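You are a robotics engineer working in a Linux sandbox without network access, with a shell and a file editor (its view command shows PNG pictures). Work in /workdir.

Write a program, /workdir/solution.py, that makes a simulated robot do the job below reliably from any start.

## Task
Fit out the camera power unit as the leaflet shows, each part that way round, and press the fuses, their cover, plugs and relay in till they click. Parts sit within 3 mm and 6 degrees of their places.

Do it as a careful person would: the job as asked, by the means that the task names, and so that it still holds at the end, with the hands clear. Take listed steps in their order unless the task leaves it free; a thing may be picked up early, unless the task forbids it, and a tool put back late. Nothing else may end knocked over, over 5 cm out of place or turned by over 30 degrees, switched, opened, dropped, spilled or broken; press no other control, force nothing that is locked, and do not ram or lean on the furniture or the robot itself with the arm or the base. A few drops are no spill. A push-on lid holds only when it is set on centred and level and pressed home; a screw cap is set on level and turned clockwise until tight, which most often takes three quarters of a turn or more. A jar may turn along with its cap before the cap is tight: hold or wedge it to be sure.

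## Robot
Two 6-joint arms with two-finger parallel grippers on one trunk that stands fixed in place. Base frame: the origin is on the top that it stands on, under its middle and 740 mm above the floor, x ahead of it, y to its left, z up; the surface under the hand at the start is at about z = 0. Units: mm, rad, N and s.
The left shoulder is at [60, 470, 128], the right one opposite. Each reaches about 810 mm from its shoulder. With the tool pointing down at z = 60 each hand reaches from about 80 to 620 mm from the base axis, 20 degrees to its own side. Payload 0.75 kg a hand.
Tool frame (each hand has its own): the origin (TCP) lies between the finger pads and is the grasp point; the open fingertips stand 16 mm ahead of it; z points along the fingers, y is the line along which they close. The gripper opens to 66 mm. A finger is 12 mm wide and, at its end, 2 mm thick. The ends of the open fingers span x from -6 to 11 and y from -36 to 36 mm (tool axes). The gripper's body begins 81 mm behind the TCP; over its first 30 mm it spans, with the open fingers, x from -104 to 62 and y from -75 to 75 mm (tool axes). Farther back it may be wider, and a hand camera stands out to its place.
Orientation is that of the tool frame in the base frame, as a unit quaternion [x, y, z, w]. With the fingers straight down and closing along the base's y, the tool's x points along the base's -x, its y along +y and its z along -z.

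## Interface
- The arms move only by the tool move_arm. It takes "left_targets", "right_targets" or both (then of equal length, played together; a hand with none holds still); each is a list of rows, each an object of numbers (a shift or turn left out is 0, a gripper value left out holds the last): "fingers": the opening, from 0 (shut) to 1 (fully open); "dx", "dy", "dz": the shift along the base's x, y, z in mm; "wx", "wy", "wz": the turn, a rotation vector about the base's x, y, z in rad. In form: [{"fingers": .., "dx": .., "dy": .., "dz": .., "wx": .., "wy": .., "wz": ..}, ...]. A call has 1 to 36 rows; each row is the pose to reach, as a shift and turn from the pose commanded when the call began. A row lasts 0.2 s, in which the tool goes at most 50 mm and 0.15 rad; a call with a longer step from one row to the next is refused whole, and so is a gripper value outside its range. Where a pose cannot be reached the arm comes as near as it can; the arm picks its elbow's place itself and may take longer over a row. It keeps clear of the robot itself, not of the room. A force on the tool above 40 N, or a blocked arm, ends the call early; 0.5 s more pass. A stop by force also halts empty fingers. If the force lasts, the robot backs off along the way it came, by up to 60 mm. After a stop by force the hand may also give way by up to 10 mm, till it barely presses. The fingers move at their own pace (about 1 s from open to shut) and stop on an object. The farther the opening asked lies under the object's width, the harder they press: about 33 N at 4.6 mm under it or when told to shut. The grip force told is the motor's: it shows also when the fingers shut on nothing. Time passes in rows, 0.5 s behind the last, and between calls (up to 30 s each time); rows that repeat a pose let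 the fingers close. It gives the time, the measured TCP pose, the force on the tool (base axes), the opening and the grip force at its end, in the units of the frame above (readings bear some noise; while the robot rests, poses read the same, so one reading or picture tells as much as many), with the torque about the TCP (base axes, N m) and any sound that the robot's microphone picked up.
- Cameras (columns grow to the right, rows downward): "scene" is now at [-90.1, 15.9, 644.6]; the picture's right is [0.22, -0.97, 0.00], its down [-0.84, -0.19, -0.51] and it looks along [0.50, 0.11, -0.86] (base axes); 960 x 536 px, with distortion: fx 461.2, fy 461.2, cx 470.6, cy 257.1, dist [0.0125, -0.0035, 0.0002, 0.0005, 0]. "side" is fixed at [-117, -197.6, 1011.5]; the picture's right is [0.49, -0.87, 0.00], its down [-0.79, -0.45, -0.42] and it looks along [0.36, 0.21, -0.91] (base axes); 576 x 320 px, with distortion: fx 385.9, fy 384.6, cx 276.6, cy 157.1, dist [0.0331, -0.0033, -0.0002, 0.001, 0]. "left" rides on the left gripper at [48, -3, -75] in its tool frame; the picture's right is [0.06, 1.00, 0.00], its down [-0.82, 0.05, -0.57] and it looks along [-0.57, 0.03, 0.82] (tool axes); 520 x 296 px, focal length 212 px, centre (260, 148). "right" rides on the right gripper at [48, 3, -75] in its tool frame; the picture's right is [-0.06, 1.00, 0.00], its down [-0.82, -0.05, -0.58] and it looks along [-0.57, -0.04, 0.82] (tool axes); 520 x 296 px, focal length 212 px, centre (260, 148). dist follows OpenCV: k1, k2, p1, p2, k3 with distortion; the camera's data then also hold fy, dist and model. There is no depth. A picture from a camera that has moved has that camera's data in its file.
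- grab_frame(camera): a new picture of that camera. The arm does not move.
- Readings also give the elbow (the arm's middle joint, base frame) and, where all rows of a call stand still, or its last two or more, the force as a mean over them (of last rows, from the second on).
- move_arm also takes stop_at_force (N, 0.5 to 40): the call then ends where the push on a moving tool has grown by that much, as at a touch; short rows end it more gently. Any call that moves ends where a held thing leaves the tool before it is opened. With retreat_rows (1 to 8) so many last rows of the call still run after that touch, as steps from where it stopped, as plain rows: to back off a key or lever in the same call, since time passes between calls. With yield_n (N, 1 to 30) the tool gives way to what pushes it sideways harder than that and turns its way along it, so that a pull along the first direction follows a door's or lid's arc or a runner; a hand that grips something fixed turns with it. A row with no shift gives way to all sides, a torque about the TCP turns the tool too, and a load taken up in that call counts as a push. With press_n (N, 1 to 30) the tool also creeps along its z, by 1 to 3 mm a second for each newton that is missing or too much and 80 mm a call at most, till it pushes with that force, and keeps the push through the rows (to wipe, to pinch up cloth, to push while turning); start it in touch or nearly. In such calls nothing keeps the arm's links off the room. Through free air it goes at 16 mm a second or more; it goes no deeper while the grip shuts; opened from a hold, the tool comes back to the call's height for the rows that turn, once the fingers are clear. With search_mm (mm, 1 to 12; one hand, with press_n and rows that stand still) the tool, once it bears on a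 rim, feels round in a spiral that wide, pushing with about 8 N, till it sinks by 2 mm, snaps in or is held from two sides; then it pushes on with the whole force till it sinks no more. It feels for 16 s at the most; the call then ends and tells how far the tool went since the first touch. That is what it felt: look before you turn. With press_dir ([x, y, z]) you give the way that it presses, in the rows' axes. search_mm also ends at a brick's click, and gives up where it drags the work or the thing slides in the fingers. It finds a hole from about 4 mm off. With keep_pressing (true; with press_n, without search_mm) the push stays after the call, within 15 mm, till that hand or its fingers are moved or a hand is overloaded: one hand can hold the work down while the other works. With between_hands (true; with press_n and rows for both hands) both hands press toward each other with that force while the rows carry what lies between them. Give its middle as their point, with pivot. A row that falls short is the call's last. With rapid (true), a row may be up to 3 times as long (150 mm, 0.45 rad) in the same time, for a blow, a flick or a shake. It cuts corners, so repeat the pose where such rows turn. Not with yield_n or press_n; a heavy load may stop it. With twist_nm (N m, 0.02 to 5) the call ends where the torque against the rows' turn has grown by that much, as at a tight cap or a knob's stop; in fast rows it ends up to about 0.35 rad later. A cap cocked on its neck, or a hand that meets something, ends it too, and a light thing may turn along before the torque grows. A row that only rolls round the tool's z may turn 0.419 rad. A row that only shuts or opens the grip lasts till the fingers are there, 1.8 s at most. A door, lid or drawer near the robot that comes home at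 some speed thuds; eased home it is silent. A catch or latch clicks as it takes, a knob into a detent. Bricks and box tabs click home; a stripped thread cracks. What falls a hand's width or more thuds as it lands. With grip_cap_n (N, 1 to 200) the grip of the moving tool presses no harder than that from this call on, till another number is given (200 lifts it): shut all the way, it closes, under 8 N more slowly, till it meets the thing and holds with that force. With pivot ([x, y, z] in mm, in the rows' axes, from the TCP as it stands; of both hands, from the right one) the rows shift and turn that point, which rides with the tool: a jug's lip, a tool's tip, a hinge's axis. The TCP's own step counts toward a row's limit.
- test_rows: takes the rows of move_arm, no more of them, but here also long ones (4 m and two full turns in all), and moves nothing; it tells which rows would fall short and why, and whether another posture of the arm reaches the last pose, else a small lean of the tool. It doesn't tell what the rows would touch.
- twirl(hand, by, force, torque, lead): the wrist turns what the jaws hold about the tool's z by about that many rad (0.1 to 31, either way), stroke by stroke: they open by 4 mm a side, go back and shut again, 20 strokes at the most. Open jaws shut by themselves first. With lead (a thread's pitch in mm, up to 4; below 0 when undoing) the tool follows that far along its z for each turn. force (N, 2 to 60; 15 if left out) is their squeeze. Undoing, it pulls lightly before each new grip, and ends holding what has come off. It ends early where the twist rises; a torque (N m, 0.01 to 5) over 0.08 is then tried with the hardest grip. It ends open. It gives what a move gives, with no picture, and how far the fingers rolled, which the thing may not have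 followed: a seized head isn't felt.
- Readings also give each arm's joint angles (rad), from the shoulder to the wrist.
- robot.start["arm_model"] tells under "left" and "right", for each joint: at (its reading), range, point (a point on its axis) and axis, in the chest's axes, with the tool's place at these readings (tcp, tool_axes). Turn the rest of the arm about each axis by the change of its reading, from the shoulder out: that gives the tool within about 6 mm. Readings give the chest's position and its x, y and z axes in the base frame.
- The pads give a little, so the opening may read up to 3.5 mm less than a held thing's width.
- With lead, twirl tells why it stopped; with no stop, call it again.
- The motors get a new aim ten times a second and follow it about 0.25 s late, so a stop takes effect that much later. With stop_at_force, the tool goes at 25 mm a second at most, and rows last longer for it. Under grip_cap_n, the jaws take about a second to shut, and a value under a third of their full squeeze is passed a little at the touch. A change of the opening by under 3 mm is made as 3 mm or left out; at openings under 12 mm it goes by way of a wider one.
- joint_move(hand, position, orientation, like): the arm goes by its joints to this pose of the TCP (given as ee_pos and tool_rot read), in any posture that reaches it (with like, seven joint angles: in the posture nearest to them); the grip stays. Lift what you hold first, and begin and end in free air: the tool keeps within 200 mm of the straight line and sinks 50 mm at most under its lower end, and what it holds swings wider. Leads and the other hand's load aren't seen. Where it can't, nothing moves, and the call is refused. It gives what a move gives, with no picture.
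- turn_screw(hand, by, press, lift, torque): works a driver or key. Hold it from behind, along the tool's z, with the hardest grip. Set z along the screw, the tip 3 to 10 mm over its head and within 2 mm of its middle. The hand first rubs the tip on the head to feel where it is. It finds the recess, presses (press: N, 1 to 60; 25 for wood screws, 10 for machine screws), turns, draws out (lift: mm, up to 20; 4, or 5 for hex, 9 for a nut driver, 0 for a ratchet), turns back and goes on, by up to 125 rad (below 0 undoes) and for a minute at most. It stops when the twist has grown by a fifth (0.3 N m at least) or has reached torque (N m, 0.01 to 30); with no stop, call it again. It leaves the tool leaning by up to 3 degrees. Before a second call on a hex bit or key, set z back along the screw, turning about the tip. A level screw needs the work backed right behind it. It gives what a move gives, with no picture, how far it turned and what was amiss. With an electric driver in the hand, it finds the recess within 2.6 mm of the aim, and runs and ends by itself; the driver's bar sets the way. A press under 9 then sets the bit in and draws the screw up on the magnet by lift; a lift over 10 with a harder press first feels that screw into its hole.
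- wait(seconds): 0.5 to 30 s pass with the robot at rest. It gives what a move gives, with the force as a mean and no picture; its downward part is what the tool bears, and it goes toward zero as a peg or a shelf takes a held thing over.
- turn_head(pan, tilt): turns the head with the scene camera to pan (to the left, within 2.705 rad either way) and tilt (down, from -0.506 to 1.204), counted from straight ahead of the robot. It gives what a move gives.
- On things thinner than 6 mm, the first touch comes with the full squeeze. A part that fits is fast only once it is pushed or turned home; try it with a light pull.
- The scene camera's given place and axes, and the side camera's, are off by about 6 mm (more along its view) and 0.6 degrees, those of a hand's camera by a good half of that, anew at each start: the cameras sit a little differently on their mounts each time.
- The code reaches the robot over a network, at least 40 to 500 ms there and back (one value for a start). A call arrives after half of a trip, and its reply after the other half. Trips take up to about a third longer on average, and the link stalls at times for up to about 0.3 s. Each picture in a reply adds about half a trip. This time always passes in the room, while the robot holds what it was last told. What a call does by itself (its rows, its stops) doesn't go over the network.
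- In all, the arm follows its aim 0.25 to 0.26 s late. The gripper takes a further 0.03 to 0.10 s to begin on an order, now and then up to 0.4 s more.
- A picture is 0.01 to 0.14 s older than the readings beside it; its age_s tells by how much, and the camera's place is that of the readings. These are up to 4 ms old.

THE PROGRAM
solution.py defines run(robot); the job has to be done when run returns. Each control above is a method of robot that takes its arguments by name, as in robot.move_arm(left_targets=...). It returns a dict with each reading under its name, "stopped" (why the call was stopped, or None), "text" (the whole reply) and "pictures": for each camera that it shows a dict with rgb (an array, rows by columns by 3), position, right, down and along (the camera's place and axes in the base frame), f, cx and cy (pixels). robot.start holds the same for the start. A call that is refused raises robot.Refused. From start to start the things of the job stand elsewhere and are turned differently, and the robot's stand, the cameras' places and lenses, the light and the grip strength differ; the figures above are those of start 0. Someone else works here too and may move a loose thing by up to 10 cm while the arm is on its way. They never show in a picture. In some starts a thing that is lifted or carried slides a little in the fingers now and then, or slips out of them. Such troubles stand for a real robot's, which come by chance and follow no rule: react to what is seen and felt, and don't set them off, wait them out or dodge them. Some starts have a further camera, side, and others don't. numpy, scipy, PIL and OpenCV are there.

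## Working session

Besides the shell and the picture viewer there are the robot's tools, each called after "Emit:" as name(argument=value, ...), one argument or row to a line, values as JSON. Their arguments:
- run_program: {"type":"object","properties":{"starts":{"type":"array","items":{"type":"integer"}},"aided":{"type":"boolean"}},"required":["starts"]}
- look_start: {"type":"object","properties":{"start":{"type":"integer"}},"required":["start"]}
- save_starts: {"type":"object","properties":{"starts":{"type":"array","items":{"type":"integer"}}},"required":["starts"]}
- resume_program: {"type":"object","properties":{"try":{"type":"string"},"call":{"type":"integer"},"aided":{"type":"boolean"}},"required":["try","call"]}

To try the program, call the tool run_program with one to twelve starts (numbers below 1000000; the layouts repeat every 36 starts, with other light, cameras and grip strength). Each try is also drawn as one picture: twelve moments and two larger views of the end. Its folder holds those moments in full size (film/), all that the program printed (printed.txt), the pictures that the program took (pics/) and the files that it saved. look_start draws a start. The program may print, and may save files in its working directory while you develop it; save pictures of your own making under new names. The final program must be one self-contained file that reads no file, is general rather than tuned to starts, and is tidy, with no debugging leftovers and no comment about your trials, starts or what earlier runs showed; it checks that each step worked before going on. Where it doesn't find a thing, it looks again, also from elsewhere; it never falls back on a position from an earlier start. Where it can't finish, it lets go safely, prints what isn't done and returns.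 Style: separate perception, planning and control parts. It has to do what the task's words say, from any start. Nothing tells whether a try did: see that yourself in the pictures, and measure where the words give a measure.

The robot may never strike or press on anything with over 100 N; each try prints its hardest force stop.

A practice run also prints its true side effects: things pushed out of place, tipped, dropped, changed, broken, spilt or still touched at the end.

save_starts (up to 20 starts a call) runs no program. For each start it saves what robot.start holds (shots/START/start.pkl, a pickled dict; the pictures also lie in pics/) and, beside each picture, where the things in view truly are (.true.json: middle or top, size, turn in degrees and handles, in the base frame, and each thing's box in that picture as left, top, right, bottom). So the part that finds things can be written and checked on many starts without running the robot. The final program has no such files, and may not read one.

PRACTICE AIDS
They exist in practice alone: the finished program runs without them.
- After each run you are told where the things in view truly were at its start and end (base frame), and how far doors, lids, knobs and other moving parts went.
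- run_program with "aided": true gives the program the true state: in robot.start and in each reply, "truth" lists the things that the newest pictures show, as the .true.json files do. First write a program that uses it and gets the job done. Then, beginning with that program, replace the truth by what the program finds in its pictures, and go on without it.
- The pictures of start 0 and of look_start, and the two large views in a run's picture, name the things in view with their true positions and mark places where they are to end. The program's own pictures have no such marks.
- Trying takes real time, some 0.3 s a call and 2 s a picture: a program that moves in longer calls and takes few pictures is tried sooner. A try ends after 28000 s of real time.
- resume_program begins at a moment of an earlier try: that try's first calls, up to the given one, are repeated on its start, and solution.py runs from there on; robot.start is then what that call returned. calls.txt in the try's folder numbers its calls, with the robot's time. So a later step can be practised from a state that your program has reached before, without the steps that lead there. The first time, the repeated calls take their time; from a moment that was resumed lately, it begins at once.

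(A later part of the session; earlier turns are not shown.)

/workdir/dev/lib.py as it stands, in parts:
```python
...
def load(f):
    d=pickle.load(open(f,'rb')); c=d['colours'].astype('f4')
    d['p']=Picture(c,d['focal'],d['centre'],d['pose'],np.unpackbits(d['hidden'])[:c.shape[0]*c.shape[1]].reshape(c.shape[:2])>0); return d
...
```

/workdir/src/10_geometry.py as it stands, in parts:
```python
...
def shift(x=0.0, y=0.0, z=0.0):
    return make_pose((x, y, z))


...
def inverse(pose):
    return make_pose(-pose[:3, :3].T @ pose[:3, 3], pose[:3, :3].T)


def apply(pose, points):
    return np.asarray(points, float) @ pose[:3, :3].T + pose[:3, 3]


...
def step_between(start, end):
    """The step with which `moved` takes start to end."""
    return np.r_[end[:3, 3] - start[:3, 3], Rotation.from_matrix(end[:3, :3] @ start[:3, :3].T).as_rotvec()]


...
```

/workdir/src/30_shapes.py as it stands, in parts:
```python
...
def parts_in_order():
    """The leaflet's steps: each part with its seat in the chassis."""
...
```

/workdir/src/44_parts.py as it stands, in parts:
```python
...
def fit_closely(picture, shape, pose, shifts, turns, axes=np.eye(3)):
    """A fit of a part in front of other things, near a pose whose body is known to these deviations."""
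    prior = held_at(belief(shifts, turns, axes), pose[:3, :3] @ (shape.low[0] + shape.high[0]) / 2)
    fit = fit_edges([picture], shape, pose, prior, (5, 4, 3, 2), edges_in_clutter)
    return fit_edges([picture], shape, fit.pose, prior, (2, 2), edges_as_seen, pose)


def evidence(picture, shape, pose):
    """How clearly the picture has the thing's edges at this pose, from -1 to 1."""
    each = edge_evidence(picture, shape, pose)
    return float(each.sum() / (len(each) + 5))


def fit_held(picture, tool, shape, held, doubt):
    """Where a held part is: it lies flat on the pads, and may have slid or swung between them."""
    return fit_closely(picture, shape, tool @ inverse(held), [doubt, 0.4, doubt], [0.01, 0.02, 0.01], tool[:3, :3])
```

View /workdir/view/a.png

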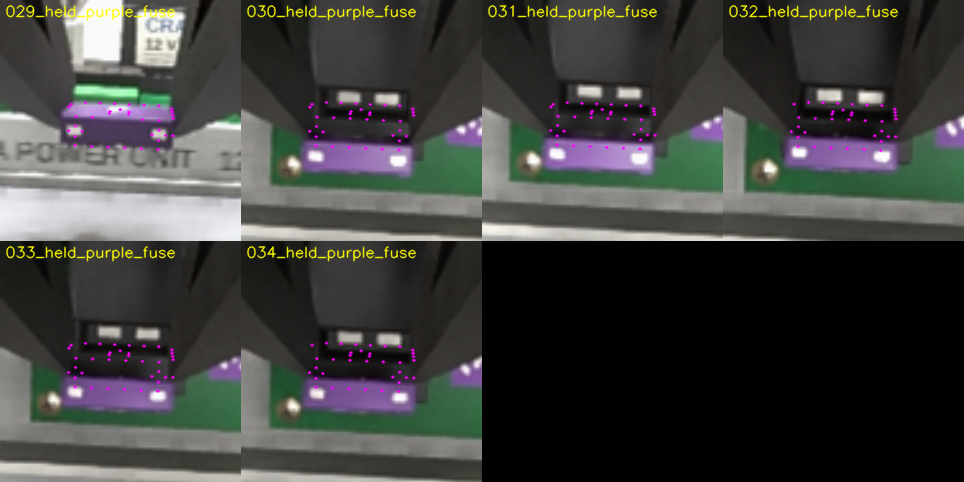

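```bash
cd /workdir/dev; cat > h1.py <<'E'
from lib import *
import time
K={p.kind.name:p.kind for p in parts_in_order()}
NAMES={'supply':'supply module','battery':'backup battery','plug':'output plug','relay':'blue relay'}
def cases(runs):
  for run in runs:
    off=None
    for f in sorted(glob.glob(f'../runs/{run}/keep/*held*.pkl')):
        d=load(f); k,T=d['items'][0]
        if not d['truth']: continue
        ch=[x for x in d['truth'] if 'chassis' in x['name']]
        if ch: off=np.array(ch[0]['centre'])-apply(d['chassis'],[0,0,11.3])
        t=[x for x in d['truth'] if x['name']==NAMES.get(k,k)]
        if not t or off is None: continue
        t=min(t,key=lambda x:np.linalg.norm(np.array(x['centre'])-apply(T,K[k].shape.centre)))
        yield run,os.path.basename(f)[:-4],d,K[k],np.array(t['centre'])-off,t
if __name__=='__main__':
  for run,name,d,kind,true,t in cases(sys.argv[1:]):
    R=d['tool'][:3,:3]; g=d['tool']@inverse(d['grasp']); t0=time.time()
    fit=fit_held(d['p'],d['tool'],kind.fine,d['grasp'],d['doubt']); dt=time.time()-t0
    e0=(true-apply(g,kind.shape.centre))@R; e1=(true-apply(fit.pose,kind.shape.centre))@R
    ev=evidence(d['p'],kind.fine,fit.pose)
    if np.linalg.norm(e0)>3.2 or np.linalg.norm(e1)>3.2 or ev<0.35: print(run[-7:],name.ljust(22),'grasp err',e0.round(1),'fit err',e1.round(1),'tilt',t.get('tilt'),'share %.2f ev %.2f  %.2fs'%(fit.share,ev,dt))
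E
python3 h1.py 019_start0 019_start4 019_start5 021_start0 021_start3 021_start4 021_start5
```

```text
_start0 025_held_purple_fuse   grasp err [-1.7  2.3 -2.3] fit err [-1.6  2.1 -2.4] tilt 90 share 0.82 ev 0.55  0.01s
_start0 032_held_purple_fuse   grasp err [ 1.7 -0.8 -4.3] fit err [ 1.5 -0.9 -4.1] tilt 2 share 0.82 ev 0.49  0.01s
_start0 033_held_purple_fuse   grasp err [ 0.9 -0.4 -3.1] fit err [ 0.8 -0.4 -2.9] tilt 1 share 0.81 ev 0.46  0.01s
_start0 062_held_orange_fuse   grasp err [ 2.2  0.2 -2.3] fit err [ 2.3  0.2 -2.2] tilt 12 share 0.61 ev 0.35  0.01s
_start4 008_held_supply        grasp err [0.2 0.4 3.4] fit err [4.9 0.5 0.3] tilt 3 share 0.62 ev 0.49  0.19s
_start4 009_held_supply        grasp err [-0.   0.4  3.3] fit err [4.5 0.4 0.4] tilt 1 share 0.62 ev 0.47  0.20s
_start4 017_held_battery       grasp err [ 0.7 -0.2  3.6] fit err [ 0.2 -0.3  2.9] tilt 0 share 0.39 ev 0.23  0.01s
_start4 018_held_battery       grasp err [ 1.2 -0.3  3.2] fit err [ 0.5 -0.8  2.5] tilt 1 share 0.45 ev 0.24  0.01s
_start4 019_held_battery       grasp err [ 2.3 -0.3  2.7] fit err [ 2.3 -0.3  2.2] tilt 1 share 0.18 ev -0.03  0.01s
_start4 020_held_battery       grasp err [1.1 0.3 1.6] fit err [0.9 0.3 1.1] tilt 0 share 0.21 ev 0.01  0.01s
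_start4 021_held_battery       grasp err [ 2.1 -0.2  2.3] fit err [ 1.6 -1.   1.1] tilt 2 share 0.47 ev 0.30  0.01s
_start4 022_held_battery       grasp err [ 2.2 -0.3  1.7] fit err [ 2.2 -1.2  0.8] tilt 1 share 0.26 ev 0.16  0.01s
_start4 023_held_battery       grasp err [ 2.7 -0.7  1.6] fit err [ 2.7 -1.6  0.7] tilt 1 share 0.26 ev 0.21  0.01s
_start4 024_held_battery       grasp err [ 3.   0.2 -0.6] fit err [ 2.9 -0.6 -1.4] tilt 2 share 0.32 ev 0.22  0.01s
_start4 025_held_battery       grasp err [ 3.2  1.1 -0.8] fit err [ 2.5  0.4 -1.7] tilt 1 share 0.47 ev 0.24  0.01s
_start4 034_held_battery       grasp err [ 2.1 -1.  -2.6] fit err [ 2.2 -1.  -2.5] tilt 0 share 0.71 ev 0.61  0.01s
_start5 023_held_battery       grasp err [ 2.3 -0.2 -2.3] fit err [ 2.2 -0.2 -2.3] tilt 1 share 0.85 ev 0.72  0.01s
_start0 024_held_purple_fuse   grasp err [-1.2  2.7 -2. ] fit err [-1.   2.5 -2.2] tilt 90 share 0.84 ev 0.56  0.01s
_start0 030_held_purple_fuse   grasp err [ 3.2 -0.4  2.8] fit err [ 4.2 -0.4  3.3] tilt 6 share 0.31 ev 0.25  0.01s
_start0 031_held_purple_fuse   grasp err [ 2.7 -0.2  2.5] fit err [ 3.2 -0.2  2.8] tilt 7 share 0.21 ev 0.14  0.01s
_start0 032_held_purple_fuse   grasp err [ 4.3 -0.1  2.1] fit err [ 4.9 -0.3  2.6] tilt 14 share 0.33 ev 0.16  0.01s
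_start0 033_held_purple_fuse   grasp err [ 4.8 -0.1  2.8] fit err [ 5.3 -0.2  3.1] tilt 14 share 0.31 ev 0.08  0.01s
_start0 034_held_purple_fuse   grasp err [ 5.  -0.8  2.6] fit err [ 5.7 -1.   3.1] tilt 15 share 0.43 ev 0.14  0.01s
_start0 108_held_plug          grasp err [-3.4 -0.3 -1.9] fit err [-3.7 -0.3 -2.1] tilt 90 share 0.94 ev 0.72  0.01s
_start3 008_held_supply        grasp err [ 0.6 -1.2  5.2] fit err [ 1.3 -1.6  5.7] tilt 2 share 0.25 ev 0.08  0.19s
_start3 009_held_supply        grasp err [ 0.9 -0.9  5.7] fit err [ 1.5 -0.7  6.7] tilt 4 share 0.24 ev 0.11  0.19s
_start3 010_held_supply        grasp err [ 3.2 -2.2  3.4] fit err [ 3.  -2.3  0.1] tilt 0 share 0.74 ev 0.52  0.20s
_start3 016_held_battery       grasp err [ 5.8  1.8 -2.8] fit err [ 6.3  1.7 -1.6] tilt 1 share 0.64 ev 0.68  0.01s
_start3 025_held_purple_fuse   grasp err [ 5.6  1.9 -0.6] fit err [ 5.8  1.7 -0.6] tilt 90 share 0.87 ev 0.57  0.01s
_start3 026_held_purple_fuse   grasp err [-3.4 -2.  -0.9] fit err [-3.5 -1.9 -1. ] tilt 91 share 0.85 ev 0.48  0.01s
_start3 030_held_purple_fuse   grasp err [ 2.3  2.2 -3.9] fit err [ 2.8  2.1 -4. ] tilt 90 share 0.97 ev 0.64  0.01s
_start3 042_held_pink_fuse     grasp err [-3.4  1.  -1.9] fit err [-3.6  1.  -1.6] tilt 89 share 0.83 ev 0.61  0.01s
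_start3 043_held_pink_fuse     grasp err [-3.  -2.2 -3. ] fit err [-3.  -2.4 -3.2] tilt 88 share 0.67 ev 0.41  0.01s
_start3 048_held_pink_fuse     grasp err [ 2.8  2.4 -3.3] fit err [ 3.1  2.3 -3.8] tilt 90 share 0.97 ev 0.67  0.01s
_start3 049_held_pink_fuse     grasp err [ 1.1 -1.9 -2.6] fit err [ 1.3 -1.8 -2.6] tilt 1 share 0.67 ev 0.41  0.01s
_start3 051_held_pink_fuse     grasp err [-0.  -2.2 -2.4] fit err [ 0.1 -2.2 -2.3] tilt 2 share 0.76 ev 0.45  0.01s
_start4 018_held_battery       grasp err [ 1.5  0.6 -2.8] fit err [ 1.6  0.6 -2.5] tilt 0 share 0.71 ev 0.67  0.01s
_start4 026_held_purple_fuse   grasp err [ 1.6 -0.9 -2.9] fit err [ 1.6 -0.8 -2.9] tilt 2 share 0.94 ev 0.64  0.01s
_start5 044_held_purple_fuse   grasp err [ 2.2 -0.3 -2.9] fit err [ 2.  -0.3 -2.8] tilt 2 share 0.89 ev 0.50  0.01s
_start5 045_held_purple_fuse   grasp err [ 2.3 -0.3 -3.5] fit err [ 2.1 -0.2 -3.5] tilt 2 share 0.77 ev 0.51  0.01s
```

```bash
cd /workdir/dev; cat > h2.py <<'E'
from h1 import *
def fit_slid(picture,tool,shape,held,doubt,ways):
    pose=tool@inverse(held); out=[]
    for d,way in [(0,ways[0])]+[(d,w) for w in ways for d in (-4,3,5.5,8,11)]:
        fit=fit_closely(picture,shape,shift(*way*d)@pose,[doubt if d==0 else 1,0.4,doubt if d==0 else 1],[0.01,0.02 if d==0 else 0.05,0.01],tool[:3,:3])
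        out.append((evidence(picture,shape,fit.pose),d,fit))
    return out
first={}
for run,name,d,kind,true,t in cases(sys.argv[1:]):
    R=d['tool'][:3,:3]; g=d['tool']@inverse(d['grasp'])
    if d['doubt']==1.0: down0=R.T@[0,0,-1.]
    ways=[np.array([0,0,-1.])]+([R@down0] if (R@down0)[2]>-0.9 else [])
    out=fit_slid(d['p'],d['tool'],kind.fine,d['grasp'],d['doubt'],ways)
    ev0,_,f0=out[0]; far=[o for o in out[1:] if np.linalg.norm(step_between(f0.pose,o[2].pose)[:3])>1.8]
    ev,dd,f=max(far,key=lambda o:o[0]); e=lambda T:((true-apply(T,kind.shape.centre))@R).round(1)
    if ev>ev0-0.08 or ev0<0.35: print(run[-8:-7]+run[-1],name.replace('held_','').ljust(16),'ev0 %.2f'%ev0,e(f0.pose),'| other %.2f d %.1f'%(ev,dd),e(f.pose),'tilt',t.get('tilt'),'%.0f'%(np.degrees(np.arccos(f.pose[2,2]))))
E
time python3 h2.py 019_start0 019_start4 019_start5 021_start0 021_start3 021_start4 021_start5 | sed 's/  */ /g'
```

```text
Traceback (most recent call last):
  File "/workdir/dev/h2.py", line 12, in <module>
    ways=[np.array([0,0,-1.])]+([R@down0] if (R@down0)[2]>-0.9 else [])
                                                ^^^^^
NameError: name 'down0' is not defined

real	0m0.418s
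user	0m0.536s
sys	0m0.049s
```

```bash
cd /workdir/dev; sed -i 's/^first={}/down0=np.array([0,0,1.])/' h2.py; time python3 h2.py 019_start0 019_start4 019_start5 021_start0 021_start3 021_start4 021_start5 | sed 's/  */ /g'
```

```text
90 016_battery ev0 0.68 [ 1. 0.9 -0.1] | other 0.63 d -4.0 [0.2 0.4 2.6] tilt 1 4
90 025_purple_fuse ev0 0.55 [-1.6 2.1 -2.4] | other 0.55 d 3.0 [-0.3 2.3 -4.7] tilt 90 89
90 031_purple_fuse ev0 0.58 [ 1. -1.4 -2.3] | other 0.58 d -4.0 [-0.4 -1.2 0.3] tilt 2 2
90 032_purple_fuse ev0 0.49 [ 1.5 -0.9 -4.1] | other 0.57 d -4.0 [ 0.1 -0.7 -1.4] tilt 2 1
90 033_purple_fuse ev0 0.46 [ 0.8 -0.4 -2.9] | other 0.60 d -4.0 [-0.3 -0.3 0.1] tilt 1 3
90 043_pink_fuse ev0 0.53 [-0.1 0.7 -0.1] | other 0.52 d -4.0 [-1.6 0.6 3. ] tilt 1 1
90 044_pink_fuse ev0 0.52 [ 0.4 0.6 -1.3] | other 0.52 d -4.0 [-1.1 0.6 1.7] tilt 1 1
90 045_pink_fuse ev0 0.47 [ 0.4 0.2 -1.7] | other 0.59 d -4.0 [-0.7 0.3 1.8] tilt 4 2
90 060_orange_fuse ev0 0.44 [ 0.4 0.4 -1.3] | other 0.46 d -4.0 [-1.2 0.4 1.9] tilt 2 2
90 061_orange_fuse ev0 0.43 [ 1.6 0.2 -1.6] | other 0.46 d -4.0 [-0.1 0.1 1.8] tilt 1 1
90 062_orange_fuse ev0 0.35 [ 2.3 0.2 -2.2] | other 0.58 d -4.0 [0.1 0.1 0.5] tilt 12 8
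94 008_supply ev0 0.49 [4.9 0.5 0.3] | other 0.54 d 8.0 [ 0.2 0.4 -0.7] tilt 3 2
94 009_supply ev0 0.47 [4.5 0.4 0.4] | other 0.55 d 8.0 [ 0.2 0.5 -0.9] tilt 1 1
94 010_supply ev0 0.55 [-0.5 0.3 0.1] | other 0.50 d -4.0 [5. 0.3 0.2] tilt 0 0
94 016_battery ev0 0.71 [ 1.3 0.4 -1.2] | other 0.65 d -4.0 [1.1 0. 0.6] tilt 1 2
94 017_battery ev0 0.23 [ 0.2 -0.3 2.9] | other 0.69 d 3.0 [ 1. -0.4 -0.7] tilt 0 2
94 018_battery ev0 0.24 [ 0.5 -0.8 2.5] | other 0.66 d 3.0 [ 1.3 -0.4 -1.4] tilt 1 0
94 019_battery ev0 -0.03 [ 2.3 -0.3 2.2] | other 0.66 d 3.0 [ 2.3 -0.4 -1.4] tilt 1 2
94 020_battery ev0 0.01 [0.9 0.3 1.1] | other 0.62 d 3.0 [ 1.5 0.2 -2.9] tilt 0 2
94 021_battery ev0 0.30 [ 1.6 -1. 1.1] | other 0.63 d 5.5 [ 2.2 -0.2 -2.3] tilt 2 3
94 022_battery ev0 0.16 [ 2.2 -1.2 0.8] | other 0.66 d 5.5 [ 1.9 -0.4 -2.6] tilt 1 1
94 023_battery ev0 0.21 [ 2.7 -1.6 0.7] | other 0.69 d 3.0 [ 2.1 -0.7 -2.8] tilt 1 1
94 024_battery ev0 0.22 [ 2.9 -0.6 -1.4] | other 0.67 d 3.0 [ 2.5 0.2 -4.7] tilt 2 2
94 025_battery ev0 0.24 [ 2.5 0.4 -1.7] | other 0.65 d 5.5 [ 3.1 1.1 -5.3] tilt 1 1
94 026_battery ev0 0.62 [ 0.3 0. -0. ] | other 0.73 d 3.0 [ 0.6 -0. -2.3] tilt 2 1
94 034_battery ev0 0.61 [ 2.2 -1. -2.5] | other 0.59 d -4.0 [ 2.1 -1.3 -1.1] tilt 0 3
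95 011_supply ev0 0.69 [ 0.5 -0.9 -0.6] | other 0.67 d 8.0 [-4.7 -0.9 -0.8] tilt 0 1
95 012_supply ev0 0.68 [ 0.1 0.1 -0.3] | other 0.66 d 8.0 [-4.7 0.1 -0.8] tilt 1 1
95 013_supply ev0 0.69 [ 0.4 0.8 -0.9] | other 0.66 d 8.0 [-4.5 0.8 -1.3] tilt 0 1
95 023_battery ev0 0.72 [ 2.2 -0.2 -2.3] | other 0.65 d -4.0 [ 2. -0.4 -1. ] tilt 1 2
10 015_battery ev0 0.66 [ 1.3 1.5 -1.1] | other 0.63 d -4.0 [0.9 1.1 1. ] tilt 1 3
10 024_purple_fuse ev0 0.56 [-1. 2.5 -2.2] | other 0.60 d -4.0 [-2.6 2.5 0.7] tilt 90 94
10 030_purple_fuse ev0 0.25 [ 4.2 -0.4 3.3] | other 0.57 d 5.5 [ 0.1 -0.4 -0.6] tilt 6 6
10 031_purple_fuse ev0 0.14 [ 3.2 -0.2 2.8] | other 0.59 d 5.5 [-0.4 -0.1 -0.9] tilt 7 7
10 032_purple_fuse ev0 0.16 [ 4.9 -0.3 2.6] | other 0.48 d 3.0 [2.1 0.1 1.2] tilt 14 3
10 033_purple_fuse ev0 0.08 [ 5.3 -0.2 3.1] | other 0.48 d -4.0 [ 1.4 -0.2 6.2] tilt 14 7
10 034_purple_fuse ev0 0.14 [ 5.7 -1. 3.1] | other 0.46 d -4.0 [ 1.1 -0.8 5.2] tilt 15 1
10 050_purple_fuse ev0 0.59 [-0. -0.3 -0.6] | other 0.58 d 3.0 [ 0.9 -0.5 -2.6] tilt 1 0
10 051_purple_fuse ev0 0.58 [ 0.1 0. -0.2] | other 0.60 d -4.0 [-1.2 -0. 3.1] tilt 2 1
10 052_purple_fuse ev0 0.52 [ 0.3 -0.2 -0.6] | other 0.49 d 3.0 [ 1.2 -0.3 -2.6] tilt 1 1
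10 060_pink_fuse ev0 0.53 [ 0.2 -0.4 -0.5] | other 0.55 d -4.0 [-1.3 -0.5 2.6] tilt 1 1
10 061_pink_fuse ev0 0.50 [ 0.5 -0. -0.4] | other 0.50 d -4.0 [-0.9 0. 2.4] tilt 1 1
10 062_pink_fuse ev0 0.43 [ 0.4 -0.1 -1.2] | other 0.56 d -4.0 [-0.9 -0.3 2.5] tilt 2 2
10 071_orange_fuse ev0 0.63 [ 0. 0.8 -0.9] | other 0.61 d -4.0 [-1.3 0.9 1.2] tilt 90 90
10 072_orange_fuse ev0 0.42 [-0. -0.5 -1.3] | other 0.41 d -4.0 [-1.1 -0.4 0.8] tilt 89 87
10 077_orange_fuse ev0 0.47 [ 1. -0.1 -0.7] | other 0.56 d -4.0 [-0.4 -0.3 3.1] tilt 3 4
10 078_orange_fuse ev0 0.39 [ 0.7 0. -1.3] | other 0.45 d -4.0 [-1. -0.1 1.7] tilt 4 4
10 079_orange_fuse ev0 0.57 [ 0.6 -0.5 -1.2] | other 0.59 d -4.0 [-0.9 -0.5 1.8] tilt 2 2
10 087_red_fuse ev0 0.58 [ 0.4 -0.6 -2. ] | other 0.63 d -4.0 [-1. -0.9 0.9] tilt 1 0
10 088_red_fuse ev0 0.54 [ 1.3 -0.7 -2.4] | other 0.58 d -4.0 [-0. -0.9 0.7] tilt 1 1
10 089_red_fuse ev0 0.53 [ 1. -0.3 -1.7] | other 0.60 d -4.0 [-0.4 -0.6 1.7] tilt 1 0
10 099_fuse_cover ev0 0.69 [-0.4 0.3 -0.8] | other 0.64 d 3.0 [-1.3 0.4 -2.7] tilt 0 0
10 100_fuse_cover ev0 0.58 [-0.4 -1.2 1.2] | other 0.64 d 5.5 [-0. -0.7 -3.1] tilt 1 2
10 101_fuse_cover ev0 0.50 [ 0.5 -1.4 1.2] | other 0.61 d 5.5 [ 0.9 -1.1 -1.2] tilt 1 1
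10 102_fuse_cover ev0 0.53 [-0. 0.1 -1.2] | other 0.47 d 8.0 [ 0.5 -0.2 -7.4] tilt 1 6
10 114_plug ev0 0.67 [ 0.2 -0.2 0.2] | other 0.68 d -4.0 [-1.3 0. 2.7] tilt 1 1
10 115_plug ev0 0.46 [ 0.7 0.4 -0.3] | other 0.61 d -4.0 [-1.2 0.7 2.3] tilt 0 4
10 116_plug ev0 0.72 [-0.5 0.1 -0.4] | other 0.75 d -4.0 [-1.9 0.3 2. ] tilt 2 2
10 123_plug ev0 0.72 [-0.2 -0.3 0.2] | other 0.71 d 3.0 [ 0.3 -0.4 -1.4] tilt 90 87
10 124_plug ev0 0.70 [-1.4 -0.9 0.7] | other 0.67 d -4.0 [-2.1 -0.8 2.8] tilt 92 89
10 129_plug ev0 0.55 [ 0.4 -0.5 -0.7] | other 0.59 d 3.0 [ 1.4 -0.6 -2.4] tilt 1 1
10 130_plug ev0 0.60 [-0.5 0.8 -0.8] | other 0.66 d -4.0 [-1.3 1. 2.3] tilt 1 5
10 131_plug ev0 0.62 [-0.4 0.4 -0.3] | other 0.60 d 5.5 [ 1.5 0.2 -3.5] tilt 1 3
10 142_plug ev0 0.66 [-0.8 -0.8 1.7] | other 0.68 d 5.5 [ 0.2 -1. -1.3] tilt 91 88
10 147_plug ev0 0.55 [ 0.5 -0.1 0. ] | other 0.56 d 3.0 [ 1.9 -0.2 -1.7] tilt 2 3
10 148_plug ev0 0.57 [-0.3 0.4 0.7] | other 0.59 d 3.0 [ 0.7 0.4 -1. ] tilt 2 1
10 149_plug ev0 0.54 [-0.9 0.8 0.1] | other 0.57 d 3.0 [ 0.1 0.7 -1.7] tilt 1 1
10 162_plug ev0 0.54 [ 0.2 0.6 -0.3] | other 0.59 d -4.0 [-1.5 0.9 2.5] tilt 0 0
10 163_plug ev0 0.62 [-0.1 0.9 -0.5] | other 0.63 d -4.0 [-1.8 1.2 2.2] tilt 1 1
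10 164_plug ev0 0.65 [ 0.5 0.7 -0.9] | other 0.69 d -4.0 [-1.3 0.9 2.1] tilt 0 0
13 008_supply ev0 0.08 [ 1.3 -1.6 5.7] | other 0.55 d 3.0 [ 1.3 -1.3 -0.4] tilt 2 1
13 009_supply ev0 0.11 [ 1.5 -0.7 6.7] | other 0.55 d 3.0 [ 1.7 -0.9 0.1] tilt 4 4
13 010_supply ev0 0.52 [ 3. -2.3 0.1] | other 0.47 d 8.0 [-2. -2.5 -1.6] tilt 0 1
13 026_purple_fuse ev0 0.48 [-3.5 -1.9 -1. ] | other 0.48 d 3.0 [-2.7 -2. -2.7] tilt 91 89
13 031_purple_fuse ev0 0.56 [0.9 2.9 0.3] | other 0.53 d 3.0 [ 2.7 2.8 -1.4] tilt 1 5
13 032_purple_fuse ev0 0.54 [0.9 2.3 0.5] | other 0.74 d -4.0 [-2.4 2.2 2.2] tilt 1 12
13 033_purple_fuse ev0 0.47 [ 1.9 2.3 -0.3] | other 0.74 d -4.0 [-1.4 2.2 1.5] tilt 3 12
13 042_pink_fuse ev0 0.61 [-3.6 1. -1.6] | other 0.61 d -4.0 [-4.9 0.8 0.8] tilt 89 93
13 043_pink_fuse ev0 0.41 [-3. -2.4 -3.2] | other 0.41 d -4.0 [-4.5 -2.4 -0.5] tilt 88 90
13 049_pink_fuse ev0 0.41 [ 1.3 -1.8 -2.6] | other 0.43 d -4.0 [-0.2 -2.1 0.9] tilt 1 1
13 050_pink_fuse ev0 0.43 [ 0.5 -1.6 -1.5] | other 0.58 d -4.0 [-1.3 -1.8 1.4] tilt 1 3
13 051_pink_fuse ev0 0.45 [ 0.1 -2.2 -2.3] | other 0.47 d -4.0 [-1.5 -2.3 0.7] tilt 2 0
13 052_pink_fuse ev0 0.45 [ 0.5 -1.3 -2. ] | other 0.50 d -4.0 [-1.1 -1.5 1.1] tilt 2 1
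13 053_pink_fuse ev0 0.40 [ 0. -1.8 -2.2] | other 0.48 d -4.0 [-1.5 -2. 1. ] tilt 0 1
13 054_pink_fuse ev0 0.46 [ 0.4 -1.8 -2.4] | other 0.54 d -4.0 [-1.2 -2. 0.6] tilt 1 2
14 019_battery ev0 0.58 [ 1.3 -0.7 -1.5] | other 0.63 d -4.0 [ 1.2 -1. 0.2] tilt 0 3
14 026_purple_fuse ev0 0.64 [ 1.6 -0.8 -2.9] | other 0.63 d -4.0 [ 0.5 -0.9 -0.5] tilt 2 2
14 027_purple_fuse ev0 0.62 [ 1.3 -1.1 -1.6] | other 0.63 d -4.0 [ 0.2 -1.1 0.7] tilt 1 1
14 028_purple_fuse ev0 0.62 [ 1. 0.2 -1.8] | other 0.64 d -4.0 [-0.1 0.1 0.6] tilt 1 1
15 016_supply ev0 0.70 [-0.2 -1.5 0.2] | other 0.68 d 5.5 [-5.4 -1.5 0. ] tilt 0 0
15 017_supply ev0 0.69 [ 0.2 0.2 -0.9] | other 0.67 d 8.0 [-4.7 0.2 -1.3] tilt 1 0
15 018_supply ev0 0.69 [ 0.1 0.7 -0.4] | other 0.67 d 8.0 [-5. 0.6 -0.7] tilt 0 0
15 019_supply ev0 0.69 [ 0.4 0.2 -0.2] | other 0.64 d 8.0 [-4. 0.2 -1.2] tilt 0 2
15 043_purple_fuse ev0 0.53 [ 0.9 0.1 -2.4] | other 0.60 d -4.0 [-0.4 0.2 0.7] tilt 2 1
15 044_purple_fuse ev0 0.50 [ 2. -0.3 -2.8] | other 0.56 d -4.0 [ 0.5 -0.2 0. ] tilt 2 3
15 045_purple_fuse ev0 0.51 [ 2.1 -0.2 -3.5] | other 0.57 d -4.0 [ 0.6 -0.2 -0.7] tilt 2 2
real	0m43.318s
user	0m43.401s
sys	0m0.072s
```

```bash
cd /workdir; cat src/10_geometry.py | sed -n 1,90p; sed -n 75,191p src/50_planning.py
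```

```text
"""Fits out the camera power unit: supply, battery, fuses, fuse cover, plugs and relay.

The file is made of five parts: geometry and models, perception, planning, control, and the job.
Lengths are in mm and angles in rad; a pose is a 4 x 4 matrix, in the base frame unless said otherwise.
"""
from dataclasses import dataclass, field

import cv2
import numpy as np
from scipy.optimize import least_squares
from scipy.spatial.transform import Rotation

cv2.setNumThreads(1)
DEG = np.pi / 180


# ======================================================================================
# Geometry and models
# ======================================================================================

def make_pose(position=(0, 0, 0), rotation=None):
    pose = np.eye(4)
    pose[:3, 3] = position
    if rotation is not None:
        pose[:3, :3] = rotation
    return pose


def shift(x=0.0, y=0.0, z=0.0):
    return make_pose((x, y, z))


def turn(axis, angle):
    """The turn about axis 0, 1 or 2, as a pose."""
    pose, (i, j) = np.eye(4), ((axis + 1) % 3, (axis + 2) % 3)
    pose[i, i] = pose[j, j] = np.cos(angle)
    pose[j, i] = np.sin(angle)
    pose[i, j] = -pose[j, i]
    return pose


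def inverse(pose):
    return make_pose(-pose[:3, :3].T @ pose[:3, 3], pose[:3, :3].T)


def apply(pose, points):
    return np.asarray(points, float) @ pose[:3, :3].T + pose[:3, 3]


def moved(pose, step):
    """The pose after a shift and a turn about its own origin, both in base axes."""
    return make_pose(pose[:3, 3] + step[:3], cv2.Rodrigues(np.array(step[3:], float))[0] @ pose[:3, :3])


def step_between(start, end):
    """The step with which `moved` takes start to end."""
    return np.r_[end[:3, 3] - start[:3, 3], Rotation.from_matrix(end[:3, :3] @ start[:3, :3].T).as_rotvec()]


def heading(vector):
    return np.arctan2(vector[1], vector[0])


def unit(vector):
    return vector / np.maximum(np.linalg.norm(vector, axis=-1, keepdims=True), 1e-9)


def skew(v):
    return np.array([[0, -v[2], v[1]], [v[2], 0, -v[0]], [-v[1], v[0], 0]])


def belief(shifts, turns, axes=np.eye(3)):
    """The information matrix of a pose that is known to these deviations along and about the axes."""
    frame = np.kron(np.eye(2), axes)
    return frame @ np.diag(1 / np.r_[np.ones(3) * shifts, np.ones(3) * turns] ** 2) @ frame.T


def held_at(information, lever):
    """The information about a pose, given that about a point which lies at this lever from its origin."""
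    carry = np.eye(6)
    carry[:3, 3:] = -skew(lever)
    return carry.T @ information @ carry


def eased(rows):
    return (1 - np.cos(np.linspace(0, np.pi, rows + 1)[1:])) / 2


DOWN = turn(1, np.pi)

class Planner:
    """Finds postures and ways for one arm among the things on the table."""

    def __init__(self, kinematics, scene):
        self.kinematics, self.scene = kinematics, scene

    def clearance(self, path, balls, skip=()):
        """For each posture, how far the arm and these balls on its tool keep off the things, the table and itself."""
        things = self.scene.things(skip)
        points, own = [], []
        for q in path:
            frames = self.kinematics.frames(q)
            shoulder, elbow, wrist = frames[1][:3, 3], frames[2][:3, 3], frames[3][:3, 3]
            hand = apply(self.kinematics.true_pose(q), balls[:, :3])
            bend = apply(frames[1], UPPER_ARM * [0, 0, 1])
            points.append(np.vstack([hand, np.linspace(elbow, wrist, 7), np.linspace(bend, shoulder, 6)[:3]]))
            upper_arm = np.linspace(elbow, shoulder, 8)[2:]
            own.append((np.linalg.norm(hand[:, None] - upper_arm, axis=2).min(1) - balls[:, 3]).min() - 48)
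        points, radii = np.vstack(points), np.tile(np.r_[balls[:, 3], 45, np.full(6, 34), 45, 38, 34], len(path))
        least = np.minimum(clearances(things, points, radii), np.where(radii < 0.7, points[:, 2] + 4, points[:, 2] - radii))
        return np.minimum(least.reshape(len(path), -1).min(1), own)

    def posture(self, pose):
        q = self.kinematics.true_joints(pose)
        return q if strain(q) < np.inf else None

    def room_at(self, poses, gap, skip=()):
        """The least clearance of the hand at these poses; minus infinity where one is out of reach."""
        path = [self.posture(pose) for pose in poses]
        return -np.inf if any(q is None for q in path) else self.clearance(path, hand_balls(gap), skip).min()

    def _swing(self, start, end, speed):
        """From joints to joints, without sinking under the heights at the ends."""
        ends = self.kinematics.true_pose(start), self.kinematics.true_pose(end)
        rows = int(1.5 * max(np.linalg.norm(ends[1][:3, 3] - ends[0][:3, 3]), 300 * abs(end - start).max()) / speed) + 1
        path = []
        for share in eased(rows):
            q = start + (end - start) * share
            pose = self.kinematics.true_pose(q)
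            level = self.posture(shift(z=ends[0][2, 3] * (1 - share) + ends[1][2, 3] * share - pose[2, 3]) @ pose)
            path.append(q if level is None or abs(level - q).max() > 0.5 else level)
        return path

    def _ways(self, start, goal, speed):
        ends = self.kinematics.true_pose(start), self.kinematics.true_pose(goal)
        middle = (start + goal) / 2
        vias = [np.r_[middle[0] + aside, shoulder, elbow, 0, 1.5, middle[5]]
                for aside in (0, -0.35, 0.35) for shoulder, elbow in ((-0.1, 1.7), (-0.2, 1.3), (0.2, 1.1))]
        for via in [None] + vias:
            for height in (0, 50, 70, 90, 115, 150, 200, 260):
                tops = [shift(z=max(0, height - pose[2, 3])) @ pose for pose in ends]
                up = straight_path(self.kinematics, ends[0], tops[0], 0.7 * speed)
                down = straight_path(self.kinematics, tops[1], ends[1], 0.6 * speed)
                over = self.posture(tops[1])
                if up is not None and down is not None and over is not None:
                    stops = [up[-1], over] if via is None else [up[-1], via, over]
                    yield up + [q for pair in zip(stops, stops[1:]) for q in self._swing(*pair, speed)] + down

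    def route(self, start, pose, balls, margin, speed, skip=()):
        """The lowest way to a pose that keeps the margin, but for near its ends; None if there is none."""
        goal = self.posture(pose)
        if goal is None:
            return None
        at_ends = self.clearance([start, goal], balls, skip)
        for path in self._ways(start, goal, speed):
            fine = [q for before, after in zip([start] + path, path) for q in ((before + after) / 2, after)]
            tips = np.array([self.kinematics.true_pose(q)[:3, 3] for q in [start] + fine])
            gone = np.cumsum(np.linalg.norm(np.diff(tips, axis=0), axis=1))
            needed = np.minimum(np.minimum(at_ends[0] + 0.1 * gone, at_ends[1] + 0.1 * (gone[-1] - gone)) - 1.5, margin)
            if all(np.all(self.clearance(fine[first::4], balls, skip) >= needed[first::4]) for first in range(min(4, len(fine)))):
                return path
        return None

    def views(self, point, distance, tilts=(-10, 0, 15), margin=14.0, skip=()):
        """Poses from which the camera sees a point past the fingers, with their joint readings."""
        mount = self.kinematics.mount
        sight = mount[:3, 3] + mount[:3, :3] @ unit(np.array([0, -0.08, 1.0])) * distance
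        things, found = self.scene.things(skip), []
        for yaw in np.arange(12) * 30 * DEG:
            for tilt in tilts:
                pose = shift(*point) @ turn(2, yaw) @ turn(1, tilt * DEG) @ DOWN @ shift(*-sight)
                q = self.posture(pose)
                if q is not None and self.clearance([q], hand_balls(FULL_GAP))[0] > margin:
                    ray = np.linspace(point, apply(pose, mount[:3, 3]), 16)[1:]
                    found.append(View(pose, q, unit(ray[-1] - point), min(0, clearances(things, ray, np.full(15, 8.0)).min())))
        return found


@dataclass
class View:
    pose: np.ndarray
    q: np.ndarray
    toward: np.ndarray
    blocked: float


def best_view(views, q, earlier=()):
    """A view with nothing in the way, near the present posture and from another side than the earlier ones."""
    def cost(view):
        alike = max((view.toward @ toward for toward in earlier), default=0.0)
        return strain(view.q) - 0.3 * view.blocked + 0.4 * abs(view.q - q).max() + 12 * max(0, alike - 0.72)
    return min(views, key=cost, default=None)


def spread_views(views, q, count):
    """So many views that differ most in their joints, in an order that keeps the ways short."""
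    if not views:
        return []
    weights = np.array([3.0, 2.5, 2.5, 1.0, 1.3, 0.6])
    chosen = [min(views, key=lambda view: abs(view.q - q).max())]
    while len(chosen) < min(count, len(views)):
        chosen.append(max(views, key=lambda view: min(np.linalg.norm((view.q - other.q) * weights) for other in chosen)
                          - strain(view.q)))
    order = [chosen.pop(0)]
    while chosen:
        order.append(chosen.pop(int(np.argmin([abs(view.q - order[-1].q).max() for view in chosen]))))
    return order
```

```bash
cd /workdir; cat src/46_survey.py
```

```text
CELL = 2.0
GROUND = np.stack(np.meshgrid(np.arange(-70, 760, CELL), np.arange(-640, 700, CELL), 3.0, indexing="ij"), -1)[:, :, 0]
INSIDE = (np.indices((5, 5, 5)).reshape(3, -1).T + 0.7) / 5.4


def blurred(image, millimetres):
    image = np.asarray(image, "f4")
    if millimetres < 16:
        return cv2.GaussianBlur(image, (0, 0), millimetres / CELL)
    small = cv2.resize(image, None, fx=0.25, fy=0.25, interpolation=cv2.INTER_AREA)
    return cv2.resize(cv2.GaussianBlur(small, (0, 0), millimetres / CELL / 4), image.shape[1::-1])


def grown(mask, millimetres):
    """A mask widened, or with a negative width narrowed."""
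    disc = cv2.getStructuringElement(cv2.MORPH_ELLIPSE, (2 * round(abs(millimetres) / CELL) + 1,) * 2)
    return (cv2.dilate if millimetres > 0 else cv2.erode)(mask.astype("u1"), disc) > 0


def patches(mask, least_area):
    """The connected pieces of a mask, the largest first."""
    _, labels, stats, _ = cv2.connectedComponentsWithStats(mask.astype("u1"))
    areas = stats[1:, cv2.CC_STAT_AREA] * CELL ** 2
    return [labels == label + 1 for label in np.argsort(-areas) if areas[label] >= least_area]


def hull(mask):
    return cv2.fillConvexPoly(np.zeros(mask.shape, "u1"), cv2.convexHull(cv2.findNonZero(mask.astype("u1"))), 1) > 0


def tones(colours):
    """Colours as the logarithm of brightness and two chromas that don't change with the light."""
    bright = np.maximum(colours[..., :1], 0) + 3
    return np.concatenate([np.log(bright), colours[..., 1:] / bright], -1)


class Overview:
    """A picture spread out over the table, each cell with its tone relative to the bare table round it."""

    def __init__(self, picture):
        self.picture, self.pixels = picture, picture.project(GROUND)[0]
        self.seen = picture.shows(GROUND, 10)
        tone = tones(blurred(picture.sample(self.pixels), 1.2))
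        smooth = blurred(tone, 2.0)
        near = self.seen & (abs(GROUND[..., 0] - 250) < 250) & (abs(GROUND[..., 1]) < 420)
        grey = near & (np.linalg.norm(smooth[..., 1:], axis=2) < 0.25)
        table = np.median(smooth[grey], axis=0) if grey.any() else np.zeros(3)
        grain = blurred(abs(tone[..., 0] - blurred(tone[..., 0], 4.0)), 3.0)
        even = self.seen & (grain < 0.012 + 2.5 * np.median(grain[grey if grey.any() else ...]))
        for step in range(6):
            self.bare = (even if step else even & near) & np.all(abs(smooth - table) < (0.25, 0.06, 0.06), axis=2)
            self.bare = grown(grown(self.bare, -4), 4)
            weight = self.bare[..., None]
            table = np.dstack([(blurred(smooth[..., i] * self.bare, width) + 1e-3 * np.broadcast_to(table, tone.shape)[..., i])
                               / (blurred(weight, width) + 1e-3) for i, width in enumerate((30, 120, 120))])
        self.tone = tone - table

    def covered(self, things, margin=3):
        """The cells that these things stand on or hide."""
        return self.picture.sample(self.pixels, self.picture.mask_of(things, margin).astype("f4")) > 0.5

    def filled(self, shape, pose):
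        """The share of a thing's place where something other than the bare table shows."""
        points = apply(pose, shape.low[0] + (shape.high[0] - shape.low[0]) * INSIDE)
        cells = (self.picture.point_at(self.picture.project(points)[0], GROUND[0, 0, 2]) - GROUND[0, 0])[:, 1::-1] / CELL
        return 1 - self.picture.sample(cells, self.bare.astype("f4")).mean()

    def coloured(self, colour, spread=0.22):
        """How much each cell has of a colour, about 1 at the most; a grey goes by darkness alone."""
        wanted = tones(OPPONENT @ colour)
        strength, chroma = np.linalg.norm(wanted[1:]), np.linalg.norm(self.tone[..., 1:], axis=2)
        dark = np.clip(-self.tone[..., 0] / 0.7, 0, 1) * self.seen
        if strength < 0.1:
            return dark ** 2 * (chroma < 0.12)
        off = np.arccos(np.clip(self.tone[..., 1:] @ wanted[1:] / (strength * chroma + 1e-6), -1, 1))
        amount = np.exp(-0.5 * (off / spread) ** 2) * np.minimum(chroma / strength, strength / (chroma + 1e-6)) * self.seen
        return amount if strength > 0.4 else amount * np.minimum(2 * dark, 1)

    def seeds(self, kind, allowed, count):
        """The places that stand out most by the colour of a kind of part, long stripes aside."""
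        size = kind.shape.high[kind.marker] - kind.shape.low[kind.marker]
        amount, length = blurred(self.coloured(kind.colour), 2.0), int((1.3 * size.max() + 25) / CELL)
        amount -= np.maximum(*(cv2.morphologyEx(amount, cv2.MORPH_OPEN, np.ones(line)) for line in ((1, length), (length, 1))))
        score = blurred(amount * allowed, np.median(size) / 3.5)
        cells = np.argwhere((score > 0.025) & (score >= cv2.dilate(score, np.ones((int(0.6 * size.max() / CELL) * 2 + 1,) * 2))))
        cells = sorted(map(tuple, cells), key=lambda cell: -score[cell])[:count]
        return [self.picture.point_at(self.pixels[cell], size.min() / 2 if kind.small else kind.shape.centre[2]) for cell in cells]


def colour_match(picture, kind, pose):
    """How well the colour of what lies at this pose suits the kind, from 0 to 1."""
    low, high = kind.shape.low[kind.marker], kind.shape.high[kind.marker]
    pixels = picture.project(apply(pose, low + (high - low) * INSIDE))[0]
    drawn = picture.render(kind.shape, pose, pixels)[1]
    own = np.linalg.norm(tones(drawn)[:, 1:] - tones(OPPONENT @ kind.colour)[1:], axis=1) < 0.15
    seen, wanted = tones(picture.sample(pixels[own | ~own.any()]))[:, 1:], tones(OPPONENT @ kind.colour)[1:]
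    seen, strength = np.median(seen, axis=0), np.linalg.norm(wanted)
    along = seen @ unit(wanted)
    misses = (along - 0.7 * strength) / (0.25 * strength + 0.08), np.linalg.norm(seen - along * unit(wanted)) / (0.2 * along + 0.06)
    return float(np.exp(-0.5 * np.sum(np.square(misses))))


def spot_parts(overview, kind, allowed, count):
    """Where parts of a kind seem to be: (score, pose), the likeliest first."""
    found, marker = [], (kind.shape.low[kind.marker] + kind.shape.high[kind.marker]) / 2
    for seed in overview.seeds(kind, allowed, count):
        poses = [shift(*(seed - apply(pose, marker))[:2]) @ pose for pose in resting_poses(kind, 20 if kind.small else 8, False)]
        for reach in (7,) if kind.small else (45, 15):
            matches = match_looks(overview.picture, kind.shape, poses, reach)
            score, pose = max(((score * overview.filled(kind.shape, pose) ** 0.5, pose) for score, pose in matches),
                              key=lambda match: match[0])
            poses = [pose @ turn(2, yaw * DEG) for yaw in range(-9, 10, 3)]
        found.append((score * colour_match(overview.picture, kind, pose) ** 0.4, pose))
    return found


def find_parts(overview, parts, allowed, missed, least):
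    """A pose for as many of the parts as show. The big ones go first, as they bear patches in the small ones' colours.

    A place where a closer look has missed a kind, given as (kind, point), counts for less.
    """
    found = {}
    for small in (False, True):
        options = []
        for kind in dict.fromkeys(part.kind for part in parts if part.kind.small == small):
            for score, pose in spot_parts(overview, kind, allowed, 3 + sum(part.kind is kind for part in parts)):
                thing = Thing(kind.shape, pose)
                score -= 0.25 * sum(other is kind and np.linalg.norm((thing.centre - point)[:2]) < 18 for other, point in missed)
                options.append((score, kind, thing))
        for score, kind, thing in sorted(options, key=lambda option: -option[0]):
            part = next((part for part in parts if part.kind is kind and part not in found), None)
            apart = [other.shape.distances(apply(inverse(other.pose), [thing.centre]))[0] > 4 for other in found.values()]
            if part is not None and score > least and all(apart):
                found[part] = thing
                thing.score = score  #dev
        allowed = allowed & ~overview.covered(found.values(), 2)
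    trace("  spotted", *["%s %d (%d %d)" % (p.kind.name[:4], 100 * t.score, *t.centre[:2]) for p, t in found.items()])  #dev
    return {part: thing.pose for part, thing in found.items()}


LEVEL = belief([8, 8, 0.05], [1e-4, 1e-4, 0.1])


def find_flat(picture, shape, places, degrees, reach):
    """The pose of a thing that stands level near one of the places, or None."""
    options = [option for place in places for option in
               match_looks(picture, shape, [shift(*place[:2]) @ turn(2, yaw * DEG) for yaw in degrees], reach)]
    score, pose = max(options, key=lambda option: option[0], default=(0.0, None))
    return fit_edges([picture], shape, pose, LEVEL, (5, 4, 3, 2, 2)).pose if score > 0.45 else None


def find_chassis(overview):
    boards = patches(grown(overview.coloured(BOARD_GREEN, 0.3) > 0.3, 4), 6000)
    return find_flat(overview.picture, CHASSIS, [GROUND[board].mean(0) for board in boards[:2]], range(0, 360, 6), 75)


def camera_step(picture, seen, true):
    """How far a fixed camera is off its given place, from a picture that shows the chassis at `seen`."""
    prior = held_at(belief(6, 0.008), picture.pose[:3, 3] - true[:3, 3])
    return true @ inverse(fit_edges([picture], CHASSIS, seen, prior, (3, 2, 2, 2), anchor=true).pose)


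def find_boards(overview):
    """The fuse stand, if it is in sight, and the other wooden boards with what they carry."""
    wood = grown(grown(overview.coloured(WOOD, 0.16) > 0.5, -2), 2) & (GROUND[..., 0] < 520) & (GROUND[..., 1] < 400)
    boards = [hull(grown(grown(board, -10), 10)) for board in patches(grown(grown(wood, 16), -16), 6000)]
    stand = find_flat(overview.picture, STAND, [GROUND[board].mean(0) for board in boards], range(-12, 13, 4), 25)
    things = [] if stand is None else [Thing(STAND, stand, 2.0)]
    for board in boards:
        middle, size, degrees = cv2.minAreaRect(overview.picture.point_at(overview.pixels[board], 8.0)[:, :2].astype("f4"))
        if stand is None or np.linalg.norm(middle - stand[:2, 3]) > 70:
            shape = Shape(box(0, 0, *size, 0, 8, WOOD) + box(0, 0, size[0] - 22, size[1] - 22, 8, 32, WOOD))
            things.append(Thing(shape, shift(*middle) @ turn(2, degrees * DEG), 2.0))
    return things


def find_leaflet(picture):
    pose = shift(520, 130)
    for reach, width, span in ((220, 70, 0), (30, 130, 9), (10, 200, 3)):
        poses = [pose @ turn(2, yaw * DEG) @ LEAFLET_LEAN for yaw in np.unique(np.linspace(-span, span, 7))]
        score, leaning = max(match_looks(picture, LEAFLET, poses, reach, width), key=lambda match: match[0])
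        pose = leaning @ inverse(LEAFLET_LEAN)
    return [Thing(LEAFLET, leaning, 6.0)] if score > 0.4 else []


def find_wall(overview):
    """The wall on the left, where the grey top ends in a warm colour."""
    rows = abs(GROUND[:, 0, 0] - 400) < 200
    warm = (np.median(overview.tone[rows, :, 2], axis=0) > 0.08) & (GROUND[0, :, 1] > 480)
    return [Thing(Shape(box(300, 50, 1500, 100, 0, 900, WOOD)), shift(0, GROUND[0, warm.argmax(), 1]), 8.0)] if warm.any() else []


def find_clutter(overview, known):
    """All else on the table, in strips: what reaches to the far rim stands tall and leans away, the rest lies low."""
    other = grown(grown(overview.seen & ~overview.bare & ~overview.covered(known, 5), -7), 7)
    things = []
    for patch in patches(grown(grown(other, 14), -14), 900):
        boxes, tall = [], patch[-5].any()
        for column in range(0, patch.shape[1], 10):
            near, far = (pick(GROUND[patch[:, column:column + 10].any(1), 0, 0], default=None) for pick in (min, max))
            if near is not None:
                y = GROUND[0, column, 1] + 4.5 * CELL
                boxes += box((near + far) / 2, y, far - near + CELL, 10 * CELL, 0, 90 if tall else 55, BLACK)
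                boxes += box(near + 120, y, 120, 10 * CELL, 90, 270, BLACK) * bool(tall)
        things.append(Thing(Shape(boxes, 50), np.eye(4), 4.0))
    return things
```

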